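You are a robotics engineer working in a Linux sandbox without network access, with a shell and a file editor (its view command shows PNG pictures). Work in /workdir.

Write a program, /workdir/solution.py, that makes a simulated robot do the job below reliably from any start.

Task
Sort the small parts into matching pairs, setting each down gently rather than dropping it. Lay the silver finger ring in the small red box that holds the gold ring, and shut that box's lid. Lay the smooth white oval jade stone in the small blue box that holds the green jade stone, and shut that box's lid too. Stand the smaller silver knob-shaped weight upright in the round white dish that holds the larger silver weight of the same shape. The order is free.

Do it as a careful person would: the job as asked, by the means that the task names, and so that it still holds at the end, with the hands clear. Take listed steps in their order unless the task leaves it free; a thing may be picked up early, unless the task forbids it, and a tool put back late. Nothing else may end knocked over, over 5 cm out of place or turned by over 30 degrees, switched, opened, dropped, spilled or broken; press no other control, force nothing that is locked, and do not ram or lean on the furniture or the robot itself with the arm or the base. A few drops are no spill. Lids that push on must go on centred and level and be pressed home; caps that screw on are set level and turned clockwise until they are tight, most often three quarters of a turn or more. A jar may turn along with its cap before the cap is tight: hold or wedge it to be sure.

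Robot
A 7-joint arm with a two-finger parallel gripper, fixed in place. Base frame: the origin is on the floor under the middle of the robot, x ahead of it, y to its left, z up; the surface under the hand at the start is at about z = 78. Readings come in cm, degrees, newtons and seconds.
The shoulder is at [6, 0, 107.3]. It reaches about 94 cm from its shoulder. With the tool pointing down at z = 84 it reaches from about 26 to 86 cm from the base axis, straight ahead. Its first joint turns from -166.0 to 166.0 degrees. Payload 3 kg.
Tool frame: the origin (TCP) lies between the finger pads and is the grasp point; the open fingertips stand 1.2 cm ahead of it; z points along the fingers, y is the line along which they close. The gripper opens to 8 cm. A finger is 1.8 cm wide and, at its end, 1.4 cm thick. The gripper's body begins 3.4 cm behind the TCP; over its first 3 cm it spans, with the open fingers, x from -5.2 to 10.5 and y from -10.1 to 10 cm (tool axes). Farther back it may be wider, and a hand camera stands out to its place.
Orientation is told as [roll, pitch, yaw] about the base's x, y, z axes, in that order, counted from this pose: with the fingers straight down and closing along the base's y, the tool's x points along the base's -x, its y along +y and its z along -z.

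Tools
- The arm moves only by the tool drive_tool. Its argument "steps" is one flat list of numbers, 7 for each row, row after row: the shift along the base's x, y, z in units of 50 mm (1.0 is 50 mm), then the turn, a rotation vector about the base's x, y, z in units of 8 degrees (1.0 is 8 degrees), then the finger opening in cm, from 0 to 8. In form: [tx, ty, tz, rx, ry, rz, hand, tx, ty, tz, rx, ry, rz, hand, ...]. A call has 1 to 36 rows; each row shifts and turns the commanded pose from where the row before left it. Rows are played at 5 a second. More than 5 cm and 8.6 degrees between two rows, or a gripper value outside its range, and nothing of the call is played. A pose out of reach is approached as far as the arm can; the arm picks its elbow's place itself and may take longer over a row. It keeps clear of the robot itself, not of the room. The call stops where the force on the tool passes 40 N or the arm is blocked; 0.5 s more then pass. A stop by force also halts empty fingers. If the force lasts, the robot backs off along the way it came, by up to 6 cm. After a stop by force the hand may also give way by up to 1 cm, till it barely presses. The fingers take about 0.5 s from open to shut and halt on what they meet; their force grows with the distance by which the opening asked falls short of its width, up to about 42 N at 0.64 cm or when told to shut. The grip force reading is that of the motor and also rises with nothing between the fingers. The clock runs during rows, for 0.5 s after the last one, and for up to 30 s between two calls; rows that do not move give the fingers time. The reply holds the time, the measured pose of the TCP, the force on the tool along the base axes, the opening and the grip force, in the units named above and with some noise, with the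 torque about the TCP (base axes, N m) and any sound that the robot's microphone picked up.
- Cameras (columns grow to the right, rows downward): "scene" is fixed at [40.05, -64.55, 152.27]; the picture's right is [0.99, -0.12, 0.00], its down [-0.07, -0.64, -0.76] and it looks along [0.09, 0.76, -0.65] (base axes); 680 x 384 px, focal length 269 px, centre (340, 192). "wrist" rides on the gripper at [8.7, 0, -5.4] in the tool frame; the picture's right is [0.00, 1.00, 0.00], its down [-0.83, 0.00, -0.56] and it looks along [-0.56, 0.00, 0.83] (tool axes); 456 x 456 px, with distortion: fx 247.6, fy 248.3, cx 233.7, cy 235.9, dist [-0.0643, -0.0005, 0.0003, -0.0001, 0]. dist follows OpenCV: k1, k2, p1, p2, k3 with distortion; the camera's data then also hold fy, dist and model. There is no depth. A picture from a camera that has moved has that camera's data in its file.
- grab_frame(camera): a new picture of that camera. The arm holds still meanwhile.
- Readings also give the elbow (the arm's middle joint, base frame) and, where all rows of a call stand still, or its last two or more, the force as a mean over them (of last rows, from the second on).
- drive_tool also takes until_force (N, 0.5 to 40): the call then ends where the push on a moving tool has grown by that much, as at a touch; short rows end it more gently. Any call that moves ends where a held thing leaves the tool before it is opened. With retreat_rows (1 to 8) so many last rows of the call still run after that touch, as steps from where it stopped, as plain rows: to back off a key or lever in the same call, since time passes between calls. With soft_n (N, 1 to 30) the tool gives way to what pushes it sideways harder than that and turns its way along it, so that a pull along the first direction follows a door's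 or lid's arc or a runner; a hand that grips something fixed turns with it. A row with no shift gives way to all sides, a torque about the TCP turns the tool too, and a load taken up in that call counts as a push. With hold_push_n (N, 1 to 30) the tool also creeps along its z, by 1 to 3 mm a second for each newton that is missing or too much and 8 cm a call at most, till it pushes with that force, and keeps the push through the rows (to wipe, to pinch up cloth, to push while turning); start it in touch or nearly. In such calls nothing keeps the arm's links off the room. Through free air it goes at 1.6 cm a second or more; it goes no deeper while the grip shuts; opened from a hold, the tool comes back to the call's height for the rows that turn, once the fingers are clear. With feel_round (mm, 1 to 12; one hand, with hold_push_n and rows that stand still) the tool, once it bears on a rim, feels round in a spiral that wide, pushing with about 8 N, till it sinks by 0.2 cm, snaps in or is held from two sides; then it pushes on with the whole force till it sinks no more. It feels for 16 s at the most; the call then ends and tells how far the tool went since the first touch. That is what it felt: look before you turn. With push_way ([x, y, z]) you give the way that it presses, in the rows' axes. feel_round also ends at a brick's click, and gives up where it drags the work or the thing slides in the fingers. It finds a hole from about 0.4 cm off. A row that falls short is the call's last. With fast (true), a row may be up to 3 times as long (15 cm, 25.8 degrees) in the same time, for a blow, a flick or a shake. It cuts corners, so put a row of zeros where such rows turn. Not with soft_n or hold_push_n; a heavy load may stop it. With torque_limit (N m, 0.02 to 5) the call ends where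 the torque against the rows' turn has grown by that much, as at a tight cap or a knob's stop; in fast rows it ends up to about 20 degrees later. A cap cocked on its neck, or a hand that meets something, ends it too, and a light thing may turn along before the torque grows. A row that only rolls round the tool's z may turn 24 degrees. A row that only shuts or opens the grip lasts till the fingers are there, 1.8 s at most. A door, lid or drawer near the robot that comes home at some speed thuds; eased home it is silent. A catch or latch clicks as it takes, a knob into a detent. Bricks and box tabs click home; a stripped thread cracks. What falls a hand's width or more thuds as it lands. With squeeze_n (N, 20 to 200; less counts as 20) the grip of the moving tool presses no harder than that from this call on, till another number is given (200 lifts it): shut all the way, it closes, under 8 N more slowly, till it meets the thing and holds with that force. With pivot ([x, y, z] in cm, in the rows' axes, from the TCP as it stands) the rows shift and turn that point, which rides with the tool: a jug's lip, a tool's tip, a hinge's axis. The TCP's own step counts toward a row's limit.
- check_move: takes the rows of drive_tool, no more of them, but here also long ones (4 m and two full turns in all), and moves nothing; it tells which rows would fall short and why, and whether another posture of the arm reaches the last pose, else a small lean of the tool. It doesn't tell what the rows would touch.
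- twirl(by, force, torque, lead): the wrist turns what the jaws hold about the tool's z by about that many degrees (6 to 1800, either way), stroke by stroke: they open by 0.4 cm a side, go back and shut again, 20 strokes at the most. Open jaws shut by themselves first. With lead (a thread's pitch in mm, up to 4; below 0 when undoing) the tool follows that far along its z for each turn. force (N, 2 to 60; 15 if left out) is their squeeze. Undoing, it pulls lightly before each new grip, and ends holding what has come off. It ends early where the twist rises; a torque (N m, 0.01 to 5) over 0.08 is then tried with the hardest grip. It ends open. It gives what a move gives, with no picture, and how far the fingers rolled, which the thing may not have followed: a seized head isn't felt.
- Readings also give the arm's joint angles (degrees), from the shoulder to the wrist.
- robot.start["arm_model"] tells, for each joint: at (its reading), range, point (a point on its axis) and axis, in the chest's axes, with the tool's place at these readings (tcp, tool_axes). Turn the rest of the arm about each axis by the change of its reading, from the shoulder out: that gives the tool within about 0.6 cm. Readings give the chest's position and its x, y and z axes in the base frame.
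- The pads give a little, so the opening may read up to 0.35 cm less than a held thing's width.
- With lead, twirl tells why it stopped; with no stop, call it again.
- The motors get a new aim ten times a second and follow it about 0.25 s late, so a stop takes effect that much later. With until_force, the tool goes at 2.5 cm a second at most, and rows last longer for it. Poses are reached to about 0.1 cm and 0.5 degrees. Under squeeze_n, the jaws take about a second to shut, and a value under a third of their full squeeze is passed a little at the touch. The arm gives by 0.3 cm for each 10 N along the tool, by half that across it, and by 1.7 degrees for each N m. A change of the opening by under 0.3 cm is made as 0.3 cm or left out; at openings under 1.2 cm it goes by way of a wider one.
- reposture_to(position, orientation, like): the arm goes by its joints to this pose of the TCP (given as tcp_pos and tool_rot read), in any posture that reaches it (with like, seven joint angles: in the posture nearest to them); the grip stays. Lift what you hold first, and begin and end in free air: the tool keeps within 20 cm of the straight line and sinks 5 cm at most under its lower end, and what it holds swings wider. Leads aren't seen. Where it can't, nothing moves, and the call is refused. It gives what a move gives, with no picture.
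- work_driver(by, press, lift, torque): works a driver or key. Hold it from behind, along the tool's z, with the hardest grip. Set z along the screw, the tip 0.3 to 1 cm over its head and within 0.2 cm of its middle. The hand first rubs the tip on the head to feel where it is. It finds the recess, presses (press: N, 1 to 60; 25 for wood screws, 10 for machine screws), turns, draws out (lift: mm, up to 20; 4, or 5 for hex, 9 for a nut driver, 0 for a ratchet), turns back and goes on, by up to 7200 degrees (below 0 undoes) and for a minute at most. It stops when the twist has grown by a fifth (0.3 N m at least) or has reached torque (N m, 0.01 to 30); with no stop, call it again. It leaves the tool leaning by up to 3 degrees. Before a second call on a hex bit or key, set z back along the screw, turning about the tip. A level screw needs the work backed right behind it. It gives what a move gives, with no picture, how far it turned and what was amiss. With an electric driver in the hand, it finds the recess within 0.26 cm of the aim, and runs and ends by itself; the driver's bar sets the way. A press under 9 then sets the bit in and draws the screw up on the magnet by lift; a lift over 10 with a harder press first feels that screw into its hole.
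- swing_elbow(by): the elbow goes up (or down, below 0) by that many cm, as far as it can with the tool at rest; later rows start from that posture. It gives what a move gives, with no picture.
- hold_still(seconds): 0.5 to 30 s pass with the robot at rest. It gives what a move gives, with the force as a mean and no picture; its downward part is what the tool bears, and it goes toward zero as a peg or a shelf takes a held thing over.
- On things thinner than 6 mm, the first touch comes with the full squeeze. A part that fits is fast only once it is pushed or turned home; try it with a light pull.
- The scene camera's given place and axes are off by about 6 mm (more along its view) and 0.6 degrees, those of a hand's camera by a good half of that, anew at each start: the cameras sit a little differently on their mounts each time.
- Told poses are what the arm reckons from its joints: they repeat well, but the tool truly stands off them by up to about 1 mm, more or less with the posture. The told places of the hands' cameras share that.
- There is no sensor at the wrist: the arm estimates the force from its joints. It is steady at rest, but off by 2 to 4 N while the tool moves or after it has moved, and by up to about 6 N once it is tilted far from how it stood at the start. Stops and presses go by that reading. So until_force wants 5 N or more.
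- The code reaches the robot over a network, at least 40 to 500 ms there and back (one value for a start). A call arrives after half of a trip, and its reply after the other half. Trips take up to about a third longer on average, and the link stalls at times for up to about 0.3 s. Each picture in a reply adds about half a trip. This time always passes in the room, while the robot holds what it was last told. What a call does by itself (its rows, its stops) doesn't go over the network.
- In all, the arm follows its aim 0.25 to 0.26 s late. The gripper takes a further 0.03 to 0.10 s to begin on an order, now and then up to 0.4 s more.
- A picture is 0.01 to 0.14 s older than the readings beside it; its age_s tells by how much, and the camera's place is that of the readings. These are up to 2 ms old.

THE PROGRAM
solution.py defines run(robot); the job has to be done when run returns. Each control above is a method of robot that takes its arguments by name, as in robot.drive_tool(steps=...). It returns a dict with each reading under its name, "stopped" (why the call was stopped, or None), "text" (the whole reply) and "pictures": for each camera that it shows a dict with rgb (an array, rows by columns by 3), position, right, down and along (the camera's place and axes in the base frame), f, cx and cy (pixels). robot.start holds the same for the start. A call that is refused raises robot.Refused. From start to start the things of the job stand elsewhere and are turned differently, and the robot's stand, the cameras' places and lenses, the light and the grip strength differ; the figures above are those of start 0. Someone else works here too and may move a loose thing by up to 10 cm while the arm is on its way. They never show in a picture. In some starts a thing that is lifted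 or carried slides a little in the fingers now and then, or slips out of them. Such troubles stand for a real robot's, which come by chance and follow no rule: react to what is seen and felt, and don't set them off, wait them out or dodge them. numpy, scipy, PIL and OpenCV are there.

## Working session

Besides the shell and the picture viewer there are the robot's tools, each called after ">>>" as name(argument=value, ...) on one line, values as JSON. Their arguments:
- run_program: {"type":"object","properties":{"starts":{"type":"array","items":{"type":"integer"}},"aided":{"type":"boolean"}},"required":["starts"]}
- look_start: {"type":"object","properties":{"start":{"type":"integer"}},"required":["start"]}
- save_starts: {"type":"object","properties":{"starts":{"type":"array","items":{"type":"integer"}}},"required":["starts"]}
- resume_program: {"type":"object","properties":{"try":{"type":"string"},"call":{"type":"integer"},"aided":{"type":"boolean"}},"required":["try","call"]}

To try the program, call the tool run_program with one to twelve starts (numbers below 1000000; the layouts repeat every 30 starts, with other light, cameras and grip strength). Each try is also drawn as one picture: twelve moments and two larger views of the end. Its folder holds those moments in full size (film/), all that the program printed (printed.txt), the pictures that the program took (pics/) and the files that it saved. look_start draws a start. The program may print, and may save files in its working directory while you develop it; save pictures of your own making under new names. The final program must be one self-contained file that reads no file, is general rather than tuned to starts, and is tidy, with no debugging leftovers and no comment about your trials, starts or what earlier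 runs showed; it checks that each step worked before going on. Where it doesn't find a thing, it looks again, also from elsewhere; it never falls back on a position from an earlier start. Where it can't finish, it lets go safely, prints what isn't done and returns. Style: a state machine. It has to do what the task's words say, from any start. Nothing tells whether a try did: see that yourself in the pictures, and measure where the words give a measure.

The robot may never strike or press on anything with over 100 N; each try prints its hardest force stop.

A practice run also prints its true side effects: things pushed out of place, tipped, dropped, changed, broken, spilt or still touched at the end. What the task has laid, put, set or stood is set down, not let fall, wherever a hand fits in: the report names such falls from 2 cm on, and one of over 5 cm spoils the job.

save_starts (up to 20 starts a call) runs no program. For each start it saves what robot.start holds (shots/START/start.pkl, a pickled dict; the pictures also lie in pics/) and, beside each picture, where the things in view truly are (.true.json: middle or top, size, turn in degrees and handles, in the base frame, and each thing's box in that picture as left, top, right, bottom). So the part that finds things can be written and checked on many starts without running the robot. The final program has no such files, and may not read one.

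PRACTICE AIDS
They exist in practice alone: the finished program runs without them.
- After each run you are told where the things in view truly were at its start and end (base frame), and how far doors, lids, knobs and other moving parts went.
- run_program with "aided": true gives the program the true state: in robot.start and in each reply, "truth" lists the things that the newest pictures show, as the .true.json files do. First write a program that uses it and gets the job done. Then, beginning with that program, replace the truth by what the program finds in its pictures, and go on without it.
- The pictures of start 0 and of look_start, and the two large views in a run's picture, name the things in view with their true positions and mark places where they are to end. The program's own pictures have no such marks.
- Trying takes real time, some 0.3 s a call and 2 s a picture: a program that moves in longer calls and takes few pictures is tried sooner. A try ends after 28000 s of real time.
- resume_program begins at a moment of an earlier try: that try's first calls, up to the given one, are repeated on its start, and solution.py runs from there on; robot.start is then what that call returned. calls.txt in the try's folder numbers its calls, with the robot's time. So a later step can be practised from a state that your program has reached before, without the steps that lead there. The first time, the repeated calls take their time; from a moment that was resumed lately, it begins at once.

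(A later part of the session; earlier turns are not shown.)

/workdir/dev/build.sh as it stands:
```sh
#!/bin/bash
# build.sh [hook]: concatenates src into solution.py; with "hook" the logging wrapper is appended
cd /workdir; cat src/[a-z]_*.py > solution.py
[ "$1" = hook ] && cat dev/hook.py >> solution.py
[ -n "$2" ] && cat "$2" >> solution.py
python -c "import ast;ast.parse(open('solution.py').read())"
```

```bash
cd /workdir && cat src/g_*.py
```

```text
# ---------------------------------------------------------------- the job

MAX_SETBACKS = 8      # for each pairing
DETOUR = 30           # the cost of setting a part down on the way and taking it anew
PAD_GIVE = 0.3        # the opening reads this much less than a held stone's width
NEAR_BASE = 33        # the tool's distance from the shoulder while the bench is not yet known


class Sorter:
    """The state machine. Each state is a method that returns the next state, or None at the end."""

    def __init__(self, robot):
        self.arm, self.scene = Arm(robot), Scene()
        self.surveys = 0
        self.job = None              # the pairing at hand
        self.lean = 0                # of the tool when it took the held part ...
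        self.righting = 0            # ... and the change of it that would bring that part upright

    def run(self):
        state = self.survey
        while state:
            try:
                state = state()
            except (Setback, ValueError, LookupError, cv2.error) as setback:
                print(f"{state.__name__}: {setback}")
                state = self.after_setback(state)

    def after_setback(self, state):
        if state == self.finish:
            return None
        if self.job is None:
            return self.survey if self.surveys < 2 else self.choose if state == self.survey else self.finish
        self.job.setbacks += 1
        return self.recover if self.job.setbacks < MAX_SETBACKS + 3 else self.finish

    # ------------------------------------------------------------ states

    def survey(self):
        """Finds the bench, then looks it over from its edge and from above."""
        arm, scene = self.arm, self.scene
        bearing, views = azimuth(arm.pose), []
        self.surveys += 1
        arm.rise(CRUISE + 6)
        arm.move(np.array([*raised(SHOULDER, arm.pose[2]) + NEAR_BASE * heading(bearing), *arm.pose[3:]]))
        for offset in (-35, 0, 35):
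            self.swing_to(np.clip(bearing, -65, 65) + offset)
            views.append(arm.look())
        scene.edge = bench_edge(views)
        self.swing_to(azimuth(self.edge_stations(-22)[0]))
        front = self.look_from(self.edge_stations(-22))
        calibrate(views + front, arm.mount)
        if not all([scene.find(holder, front) for holder in scene.holders]):
            front = self.look_from(self.edge_stations(-66)[::-1])
            for holder in scene.holders:
                scene.find(holder, front)
        scene.note_fixtures(front)
        above = self.look_from_above(23, 0)
        calibrate(views + front + above, arm.mount)
        scene.note_bare_spots(front + above)
        self.take_stock(front + above)
        return self.choose

    def choose(self):
        """Takes up the pairing that is easiest now; shutting a lid often clears the way for another."""
        jobs = [job for job in self.scene.pairings if not job.done and job.setbacks < MAX_SETBACKS]
        if not jobs:
            return self.finish
        self.job = min(jobs, key=lambda job: (not job.inside, self.difficulty(job) + 4 * job.setbacks))
        if self.job.holder.pose is None or (self.job.part.pose is None and not self.job.inside):
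            return self.seek
        return self.shut if self.job.inside else self.pick

    def seek(self):
        """Searches widely round the place where the part was lost, or else the bench from other places each time."""
        job, planner = self.job, self.planner()
        if job.lost_at is None:
            views = self.look_from_above(*((16, 35), (28, -35), (10, 0))[job.setbacks % 3])
        else:
            spots, job.lost_at = job.lost_at[:3] + 13 * heading(np.arange(0, 360, 45)), None
            views = [self.look_at(spot, []) for spot in spots if planner.vantage(spot, []).cost < 20]
        self.take_stock(views)
        for thing in (job.holder, job.part):
            if thing.pose is None:
                raise Setback(f"the {thing.name} is not to be seen")
        return self.choose

    def pick(self):
        arm, job, part = self.arm, self.job, self.job.part
        plan = self.approach(part, lambda: self.plan_pick(job))
        if not self.straddle(part, plan.pose):
            job.misses.append(plan.pose)
            raise Setback(f"the fingers met something beside the {part.name}")
        if needs_squaring(part, plan.pose) and job.nudges < 3:
            return self.square_up
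        arm.grip(0)
        if not part.shape.slimmest < arm.width < plan.width + 0.2:
            arm.grip(plan.opening)
            job.misses.append(plan.pose)
            raise Setback(f"the jaws did not close on the {part.name} alone")
        job.inside, job.fell, job.lost_at = False, False, None
        self.lean, self.righting = round(plan.pose[4]), righting(part, plan.pose)
        arm.load, part.pose = held_points(part, arm.pose, arm.width), None
        arm.rise(CRUISE)
        self.check_load()
        return self.place

    def square_up(self):
        """Turns the stone into line with the jaws by closing them to just its width."""
        arm, part = self.arm, self.job.part
        self.job.nudges += 1
        arm.grip(np.ptp(part.shape.surface[:, 1]) - PAD_GIVE / 2)
        arm.grip(arm.width + 0.7)
        part.pose[3] = arm.pose[3]
        return self.pick

    def place(self):
        arm, job = self.arm, self.job
        if job.part.shape.tilt or self.plan_place(job, arm.load, self.lean).pose is None:
            return self.park
        plan = self.approach(job.holder, lambda: self.plan_place(job, arm.load, self.lean))
        touched = arm.feel(plan.pose - [0, 0, 0 if job.has_lid else 0.7, 0, 0], pace=0.25)
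        self.check_load()
        if touched and arm.pose[2] > plan.pose[2] + 1.0:
            raise Setback(f"the {job.part.name} met something above the {job.holder.name}")
        self.let_go()
        return self.verify

    def verify(self):
        """Looks into the holder for the part, and round it if it is not there; one that fell in is laid anew."""
        job, used = self.job, []
        for _ in range(3):
            view = self.look_at(job.holder.pose, used)
            if self.locate(job.holder, view) and self.holds_part(view):
                if job.part.shape.tilt:
                    raise Setback(f"the {job.part.name} has fallen over")
                job.inside = True
                return self.pick if job.fell and self.plan_pick(job).cost < DETOUR else self.choose
        if job.lost_at is None:
            job.lost_at = job.holder.pose
        raise Setback(f"the {job.part.name} is not in the {job.holder.name}")

    def shut(self):
        """Pushes the lid over from behind and presses it until the catch clicks."""
        arm, box = self.arm, self.job.holder
        self.job.part.pose = self.job.mate.pose = None
        plan = self.approach(box, lambda: self.planner().lid_push(box))
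        path, clicks = lid_path(box, plan.pose), arm.clicks
        if arm.feel(path[0], pace=0.5):
            raise Setback(f"the fingers met something behind the {box.name}")
        arm.feel(*path[1:], force=10, pace=0.5)
        for force in (14, 22, 30):
            if arm.clicks == clicks and spacing(arm.pose, path[-1]) < 1:
                arm.feel(raised(path[-1], path[-1][2] - 2), force=force, pace=0.1)
        latched = arm.clicks > clicks
        arm.rise(CRUISE)
        arm.grip(8)
        self.locate(box, self.look_at(box.pose, []), box.shapes)
        if box.shape.tilt > 0 or not latched:
            raise Setback(f"the lid of the {box.name} is not home")
        self.job.shut = True
        return self.choose

    def recover(self):
        """Gets clear after a setback and works out what has become of the part."""
        arm, job, part = self.arm, self.job, self.job.part
        slipped = arm.load is not None and arm.width < part.shape.slimmest
        place = arm.pose if slipped else part.pose
        if slipped:
            arm.load, job.fell = None, place[2] > TABLE + 5
        arm.rise(CRUISE)
        if arm.load is not None:
            return self.place if job.setbacks % 2 and job.holder.pose is not None else self.park
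        if job.inside or place is None or self.look_around(part, place, 3):
            return self.choose
        job.lost_at = place
        return self.choose if job.holder.pose is None or spacing(place, job.holder.pose) > NEAR else self.verify

    def park(self):
        """Sets the held part down where it is easy to take anew; a fallen weight is stood up on the way."""
        arm, part = self.arm, self.job.part
        plan = self.plan_park(arm.load, self.lean, self.righting)
        self.hover(part, plan)
        if arm.feel(raised(plan.pose, plan.pose[2] + 2), force=8, pace=0.5):
            self.scene.bare = self.scene.bare[spacing(self.scene.bare, plan.pose) > 5]
            raise Setback("the hand met something above the bench")
        arm.feel(raised(plan.pose, plan.pose[2] - 0.7), pace=0.25)
        self.let_go()
        self.job.setbacks += 1
        self.look_around(part, plan.pose)
        return self.choose

    def finish(self):
        for job in self.scene.pairings:
            if not job.inside:
                print(f"Not done: the {job.part.name} is not in the {job.holder.name}.")
            if job.has_lid and not job.shut:
                print(f"Not done: the {job.holder.name} is not shut.")
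        if self.arm.load is not None:
            self.arm.feel(raised(self.arm.pose, TABLE))
            self.let_go()
        self.arm.rise(CRUISE + 4)

    # ------------------------------------------------------------ looking

    def station(self, along, depth, yaw, lean):
        edge = self.scene.edge
        return tool_pose(placed([along, depth, 21], edge), edge[3] + 90 + yaw, lean)

    def swing_to(self, bearing):
        """Goes round the robot's own base, where the room is sure to be free."""
        for yaw in span(azimuth(self.arm.pose), bearing, 36)[1:]:
            self.arm.reposture(tool_pose(raised(SHOULDER, TABLE + 34) + NEAR_BASE * heading(yaw), yaw, 5))

    def edge_stations(self, first):
        """A row of places over the bench's front edge, where nothing stands."""
        depth = max(0, NEAR_BASE - spacing(self.scene.edge, SHOULDER))
        stations = [self.station(along, depth, 0, 10) for along in np.arange(first, 70.0)]
        return [pose for pose in stations if abs(azimuth(pose)) < 113 and posture(pose)[0][0] < 66][::11]

    def look_from(self, stations):
        views = []
        for pose in stations:
            self.arm.reposture(pose)
            views.append(self.arm.look())
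        return views

    def look_from_above(self, depth, yaw):
        """Pictures from a row of places over the stretch of bench that the holders stand on."""
        known = [self.scene.on_bench(holder.pose)[0] for holder in self.scene.holders if holder.pose is not None]
        if not known:
            raise Setback("neither the boxes nor the dish are to be seen")
        self.arm.grip(8)
        views, planner = [], self.planner()
        for index, along in enumerate(span(max(known) + 4, min(known), 11)):
            options = [self.station(along, depth - back, yaw + 25 * (-1) ** index, -15) for back in (0, 5, 10, 15)]
            options = [pose for pose in options if planner.hand_cost(pose[None])[0] < 2]
            if options:
                self.travel(options[0])
                views.append(self.arm.look())
        return views

    def take_stock(self, views):
        """Searches the pictures for whatever is still missing, and takes a close look at each likely part."""
        scene = self.scene

        def shows_mate(job):
            return job.holder.pose is not None and any(
                scene.find_inside(job.mate, job.holder, view) for view in nearest_views(job.holder.shape, views, job.holder.pose))

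        for job in scene.pairings:
            if (job.holder.pose is None or not (job.inside or shows_mate(job))) and scene.find(job.holder, views):
                shows_mate(job)
        for part in [job.part for job in scene.pairings if not job.inside and job.part.pose is None]:
            tried = []
            for merit, pose, _ in scene.sightings(part, views, part.looks()):
                if merit < 0.35 or len(tried) == 4 or part.pose is not None:
                    break
                if all(spacing(pose, other) > 5 for other in tried) and self.planner().vantage(pose, []).cost < 20:
                    tried.append(pose)
                    self.look_around(part, pose, 3 if merit > 0.8 else 2)

    def look_at(self, point, used):
        plan = self.planner().vantage(point[:3], used)
        if plan.pose is None:
            raise Setback("there is no place to look from")
        if self.arm.load is None:
            self.arm.rise(CRUISE)
            self.arm.grip(8)
        self.travel(plan.pose)
        view = self.arm.look()
        used.append(view.origin)
        return view

    def look_around(self, thing, point, most=4):
        """Searches for the thing near the point, from two or more sides; True if it is found."""
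        thing.pose, used = None, []
        views = [self.look_at(point, used)]
        while thing.pose is None and len(views) < most:
            views.append(self.look_at(point, used))
            self.scene.find(thing, views, point, thing.looks() if thing in self.scene.parts or len(views) == most else None)
        return thing.pose is not None

    def find_mate(self, view):
        """Finds the holder's first occupant, from other sides too if the picture does not show it."""
        job, used = self.job, [view.origin]
        while not self.scene.find_inside(job.mate, job.holder, view) and len(used) < 3:
            view = self.look_at(job.holder.pose, used)

    def holds_part(self, view):
        """Whether the picture shows the part in its holder; the two weights look alike, so both must show."""
        job, scene = self.job, self.scene
        paired = scene.find_inside(job.mate, job.holder, view)
        if job.has_lid:
            return scene.find_inside(job.part, job.holder, view)
        return paired and scene.find_inside(job.part, job.holder, view.without([job.mate]))

    def locate(self, thing, view, shapes=None):
        """Updates the thing's pose; False if the arm had to go and look for it."""
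        if self.scene.refit(thing, [view], shapes):
            return True
        if not self.look_around(thing, thing.pose):
            raise Setback(f"the {thing.name} is gone")
        return False

    # ------------------------------------------------------------ planning and moving

    def planner(self):
        return Planner(self.scene, self.arm.pose)

    def difficulty(self, job):
        if job.inside or job.holder.pose is None or job.part.pose is None:
            return 0 if job.inside else 1000
        return min(self.plan_pick(job).cost, 500) + (0 if job.has_lid else 12)

    def plan_pick(self, job):
        """The grasp that is best together with the set-down that follows from it."""
        planner, part, best, easiest = self.planner(), job.part, Plan(np.inf, None), np.inf
        for grasp in sorted(planner.grasp(part, lean, grip, job.misses) for lean in LEANS for grip in part.shape.grips):
            if grasp.pose is not None and (part.shape.tilt or easiest > DETOUR or grasp.cost + easiest - 1 < best.cost):
                load, lean = held_points(part, grasp.pose), round(grasp.pose[4])
                after = np.inf if part.shape.tilt else self.plan_place(job, load, lean, planner).cost
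                if after == np.inf:
                    after = self.plan_park(load, lean, righting(part, grasp.pose), planner).cost
                easiest = min(easiest, after)
                best = min(best, replace(grasp, cost=grasp.cost + after))
        return best

    def plan_park(self, load, lean, to_upright, planner=None):
        """A weight that is let go of up to 20 degrees short of upright settles on its foot."""
        planner, plans = planner or self.planner(), []
        for share, cost in ((0, DETOUR), (7 / 9, 2), (5 / 6, 0))[:3 if to_upright else 1]:
            plans.append(planner.park(load, round(lean + share * to_upright), self.scene.bare))
            plans[-1].cost += cost
        return min(plans)

    def plan_place(self, job, load, lean, planner=None):
        """A flat part may be let go of a little tilted; the weight keeps the lean it was taken with."""
        planner = planner or self.planner()
        plans = []
        for other in {lean, 5 * round(lean / 10), 5} if job.has_lid else {lean, lean + int(np.sign(lean)) * 5}:
            plans.append(planner.release(job.holder, load, other, level=not job.has_lid))
            plans[-1].cost += 0.1 * abs(other - lean)
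        return min(plans)

    def travel(self, goal):
        if self.arm.pose[2] < CRUISE - 0.5:
            self.arm.rise(CRUISE)
        self.arm.cruise(*self.planner().route(goal, None if self.arm.load is None else self.job.holder))

    def hover(self, thing, plan):
        if plan.pose is None:
            raise Setback(f"there is no room for the hand at the {thing.name}")
        self.travel(raised(plan.pose, CRUISE))

    def approach(self, thing, make_plan):
        """Brings the tool to just above the planned pose, making sure on the way that the thing has not moved."""
        arm, doubted = self.arm, None
        for _ in range(6):
            self.hover(thing, make_plan())
            view = arm.look()
            if not self.locate(thing, view):
                continue
            if arm.load is not None:
                self.find_mate(view)
            elif thing is self.job.part:
                self.scene.note_surroundings(thing, view)
            plan = make_plan()
            self.hover(thing, plan)
            if arm.load is None:
                arm.grip(plan.opening)
            if arm.feel(raised(plan.pose, min(plan.pose[2] + CLOSE_LOOK, CRUISE)), force=8, pace=0.5):
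                raise Setback(f"the hand met something above the {thing.name}")
            if self.scene.still_there(thing, arm.look()) or (doubted is not None and spacing(doubted, thing.pose) < 0.4):
                return plan
            doubted = thing.pose
        raise Setback(f"the {thing.name} does not hold still")

    def straddle(self, part, goal):
        """Lowers the open fingers round the part; False if something is in their way."""
        arm = self.arm
        if part.shape.grips[0][1] > 0:
            return not (arm.feel(goal) and arm.feel(goal))          # the joints' friction can pass for a touch
        arm.move(raised(goal, goal[2] + 1.8), pace=1.0)
        arm.feel(raised(goal, goal[2] - 0.8), pace=0.15)        # a flat part: feel for the ground beside it
        ground = arm.pose[2] - tip_depth(goal[4])
        if ground > max(part.pose[2], TABLE + FLOOR) + 0.35:
            return False
        part.pose[2] = min(ground, TABLE + FLOOR)
        arm.move(raised(goal, arm.pose[2] + TIP_GAP))
        return True

    def check_load(self):
        if self.arm.width < self.job.part.shape.slimmest:
            raise Setback(f"the {self.job.part.name} has slipped out")

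    def let_go(self):
        self.arm.grip(self.arm.width + 0.7)
        self.arm.load = None
        self.arm.rise(CRUISE)


def held_points(part, tool, opening=0.0):
    """The part's points in the tool frame; an oval stone turns toward the jaws' line as far as their opening tells."""
    options = [(placed(part.shape.surface, part.pose - [0, 0, 0, turned]) - tool[:3]) @ tool_axes(*tool[3:])
               for turned in span(0, settling(part, tool), 4)]
    points = min(options, key=lambda points: abs(np.ptp(points[:, 1]) - PAD_GIVE - opening))
    return points - [0, (points[:, 1].min() + points[:, 1].max()) / 2, 0]


def run(robot):
    Sorter(robot).run()
```

```bash
cd /workdir && cat dev/hook.py && cat dev/sum.py && awk 'length > 120 {print FILENAME": "FNR": "length}' src/*.py
```

```text
# ---- development hook: logging only
import pickle as _pickle, time as _time, traceback as _tb
_L = dict(views=[], lines=[], truth={}, state='', finds=[], extra=[])
_NAMES = {'red box': 'red', 'blue box': 'blue', 'white dish': 'dish', 'silver ring': 'ring', 'small weight': 'weight',
          'white jade': 'jade', 'green jade': 'green', 'gold ring': 'gold', 'large weight': 'big', 'tray': 'tray'}


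_KEYS = 't,tcp_pos,tool_rot,contact_force,moment,gripper_width,gripper_force,joint angles,elbow,chest position,chest axes'.split(',')


def _r(x, n=2):
    return np.round(np.array(x, float), n).tolist()


def _say(*a):
    _L['lines'].append(' '.join(str(x) for x in a))


def _truth(reply):
    T, o = reply.get('truth') or [], _L['truth']
    rings = []
    for t in T:
        n = t['name']
        if 'centre' not in t:
            continue
        c = np.array(t['centre'], float); y = t.get('yaw', 0); f = t.get('foot_top_z', [0])[0]
        if n == 'ring':
            rings.append(np.array([*(c + 0.25 * heading(y + 90))[:2], f, y]))
        if n == 'jade stone':
            o['jade' if t['size'][0] > 3.1 else 'green'] = np.array([*c[:2], f, y])
        if n == 'test weight':
            o['weight' if max(t['size']) < 3.5 else 'big'] = np.array([*c[:2], f, 0])
        if n == 'sorting tray':
            o['tray'] = np.array([*c[:2], f, y])
        if n == 'desiccant dish':
            o['dish'] = np.array([*c[:2], f, 0])
        if n == 'stone box':
            for col in ('red', 'blue'):
                if any(l['name'] == col + ' box lid' and spacing(l['pivot'], c) < 3.9 for l in T):
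                    o[col] = np.array([*c[:2], f, y])
    for p in rings:
        gold = 'red' in o and spacing(p, placed([-1.15, 0.05, 0], o['red'])) < 0.9 and p[2] < 78.6
        o['gold' if gold or ('red' not in o and p[2] > 78.3) else 'ring'] = p


def _install():
    call, look, accept, init = Arm._call, Arm.look, Scene._accept, Sorter.__init__

    def _call(self, control, **kw):
        call(self, control, **kw)
        r = self.reading
        _truth(r)
        _L['n'] = _L.get('n', 0) + 1
        _say(f"   #{_L['n']} t{r['t']:.0f}", getattr(control, '__name__', '?')[:5], len(kw.get('steps', [])) // 7, kw.get('until_force', ''), _r(r['tcp_pos']), _r(r['tool_rot'], 1),
             'F', _r(r['contact_force'], 1), 'w', r['gripper_width'], r['gripper_force'], 'q3', r['joint angles'][2], 'q7', r['joint angles'][6],
             (r['stopped'] or '')[:60], [l for l in r['text'].split('\n') if l.split(':')[0] not in _KEYS and not l.startswith(('joints allow', 'mean force', 'stopped in', 'stops so far', 'out of reach, approached as far as the arm can: row 1'))] or '')

    def _look(self):
        r = self.robot.grab_frame(camera='wrist')
        _truth(r)
        _L['n'] = _L.get('n', 0) + 1
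        p = r['pictures']['wrist']
        _L['views'].append(dict(state=_L['state'], pic=p, width=self.width, load=self.load, truth=dict(_L['truth']), raw=r.get('truth'), pose=self.pose.copy(), mount=self.mount))
        _say(f"   #{_L['n']} look", len(_L['views']) - 1)
        for t in r.get('truth') or []:
            if 'centre' in t and t['name'] in ('ring', 'test weight', 'jade stone'):
                c = (np.array(t['centre']) - self.pose[:3]) @ self.axes
                if self.load is not None and np.linalg.norm(c) < 3:
                    _say('  inhand', _r(c - (self.load.max(0) + self.load.min(0)) / 2), 'tilt', t.get('tilt'))
                elif t['name'] == 'test weight' and t.get('tilt', 0) > 10:
                    _say('  lying', t['centre'], t.get('yaw'), t.get('tilt'))
        return View(p, self.width, self.mount, self.load)

    def _accept(self, thing, finds):
        ok = accept(self, thing, finds)
        tp = _L['truth'].get(_NAMES[thing.name])
        top = sorted(finds, key=lambda f: -f[0])
        others = [f for f in top[1:] if spacing(f[1], top[0][1]) > 1.5 or f[2].tilt != top[0][2].tilt]
        err = ''
        if top and tp is not None:
            e = top[0][1] - tp
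            e[3] = (e[3] + top[0][2].period / 2) % top[0][2].period - top[0][2].period / 2 if top[0][2].period else 0
            err = _r(e)
        _say('  find', thing.name, 'OK' if ok else 'NO', *([round(float(top[0][0] * top[0][2].least), 2), 'tilt', top[0][2].tilt, _r(top[0][1])] if top else []),
             'next', round(float(others[0][0] * others[0][2].least), 2) if others else '-', 'err', err)
        return ok

    def _init(self, robot):
        _truth(robot.start)
        init(self, robot)
        _L['sorter'] = self

    Arm._call, Arm.look, Scene._accept, Sorter.__init__ = _call, _look, _accept, _init

    def wrap(name):
        f = getattr(Sorter, name)

        @functools.wraps(f)
        def g(self):
            _L['state'] = name
            _say('==', name, self.job.part.name if self.job else '', 'cpu', round(_time.process_time() - _L['t0']))
            try:
                return f(self)
            except Setback as e:
                _say('!! SETBACK', name, e)
                raise
            except Exception:
                _say('!! SETBACK EXCEPTION', _tb.format_exc())
                raise
        setattr(Sorter, name, g)

    for name in [n for n in 'survey choose seek pick square_up place verify shut recover park finish review'.split() if hasattr(Sorter, n)]:
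        wrap(name)

    still = Scene.still_there

    def _still(self, thing, view):
        ok = still(self, thing, view)
        score, pose = fit(thing.shape, [view], thing.pose, 1.0, 0)
        _say('  still', thing.name, ok, round(float(score), 2), _r(pose - thing.pose)[:2])
        return ok
    Scene.still_there = _still
    approach = Sorter.approach

    def _approach(self, thing, make_plan):
        def logged():
            plan = make_plan()
            _say('  plan', round(float(plan.cost), 2), None if plan.pose is None else _r(plan.pose), plan.opening)
            return plan
        return approach(self, thing, logged)
    Sorter.approach = _approach


def run(robot):
    _L['t0'] = _time.process_time()
    _install()
    try:
        Sorter(robot).run()
    except Exception:
        _say(_tb.format_exc())
        print(_tb.format_exc()[-600:])
    s = _L.pop('sorter')
    open('log.txt', 'w').write('\n'.join(_L['lines']))
    _pickle.dump(dict(views=_L['views'], edge=s.scene.edge, bare=s.scene.bare, fixtures=s.scene.fixtures.astype(np.float32)), open('log.pkl', 'wb'))
"""sum.py RUNPREFIX: states, setbacks, weakest finds, true end places"""
import sys,glob,re,pickle; sys.path.insert(0,'dev')
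import numpy as np
for r in sorted(glob.glob(f'runs/{sys.argv[1]}*')):
    L=open(r+'/log.txt').read().split('\n'); out=[]
    for l in L:
        if l.startswith('== ') and l.split()[1] not in('choose','recover'): w=l.split(); out.append(w[1][:4]+(':'+w[3][0] if w[1] in('pick','seek') else ''))
        if l.startswith('!!'): out.append('['+l[11:90]+']')
        if 'still' in l and 'False' in l: out.append('(moved?)')
    d=pickle.load(open(r+'/log.pkl','rb')); T=d['views'][-1]['truth']; s=''
    for a,b in(('jade','blue'),('ring','red'),('weight','dish')):
        if a in T and b in T: s+=f" {a}:{np.hypot(*(T[a]-T[b])[:2]):.1f}/z{T[a][2]:.1f}"
    no=[re.sub(r' tilt.*','',l[7:]).replace(' NO','') for l in L if l.startswith('  find') and ' NO' in l]
    print(r[5:],' '.join(out),'|',s,'| NO:',', '.join(no[:8]),len(no))
src/b_shapes.py: 86: 126
src/b_shapes.py: 114: 121
src/c_vision.py: 114: 125
src/c_vision.py: 220: 122
src/e_scene.py: 123: 125
src/e_scene.py: 142: 127
src/e_scene.py: 216: 127
src/f_plan.py: 62: 125
src/f_plan.py: 204: 135
src/g_job.py: 248: 130
src/g_job.py: 280: 124
src/g_job.py: 373: 121
```

```bash
cd /workdir && dev/build.sh hook && wc -l solution.py && tail -5 solution.py
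```

```text
1680 solution.py
        _say(_tb.format_exc())
        print(_tb.format_exc()[-600:])
    s = _L.pop('sorter')
    open('log.txt', 'w').write('\n'.join(_L['lines']))
    _pickle.dump(dict(views=_L['views'], edge=s.scene.edge, bare=s.scene.bare, fixtures=s.scene.fixtures.astype(np.float32)), open('log.pkl', 'wb'))
```

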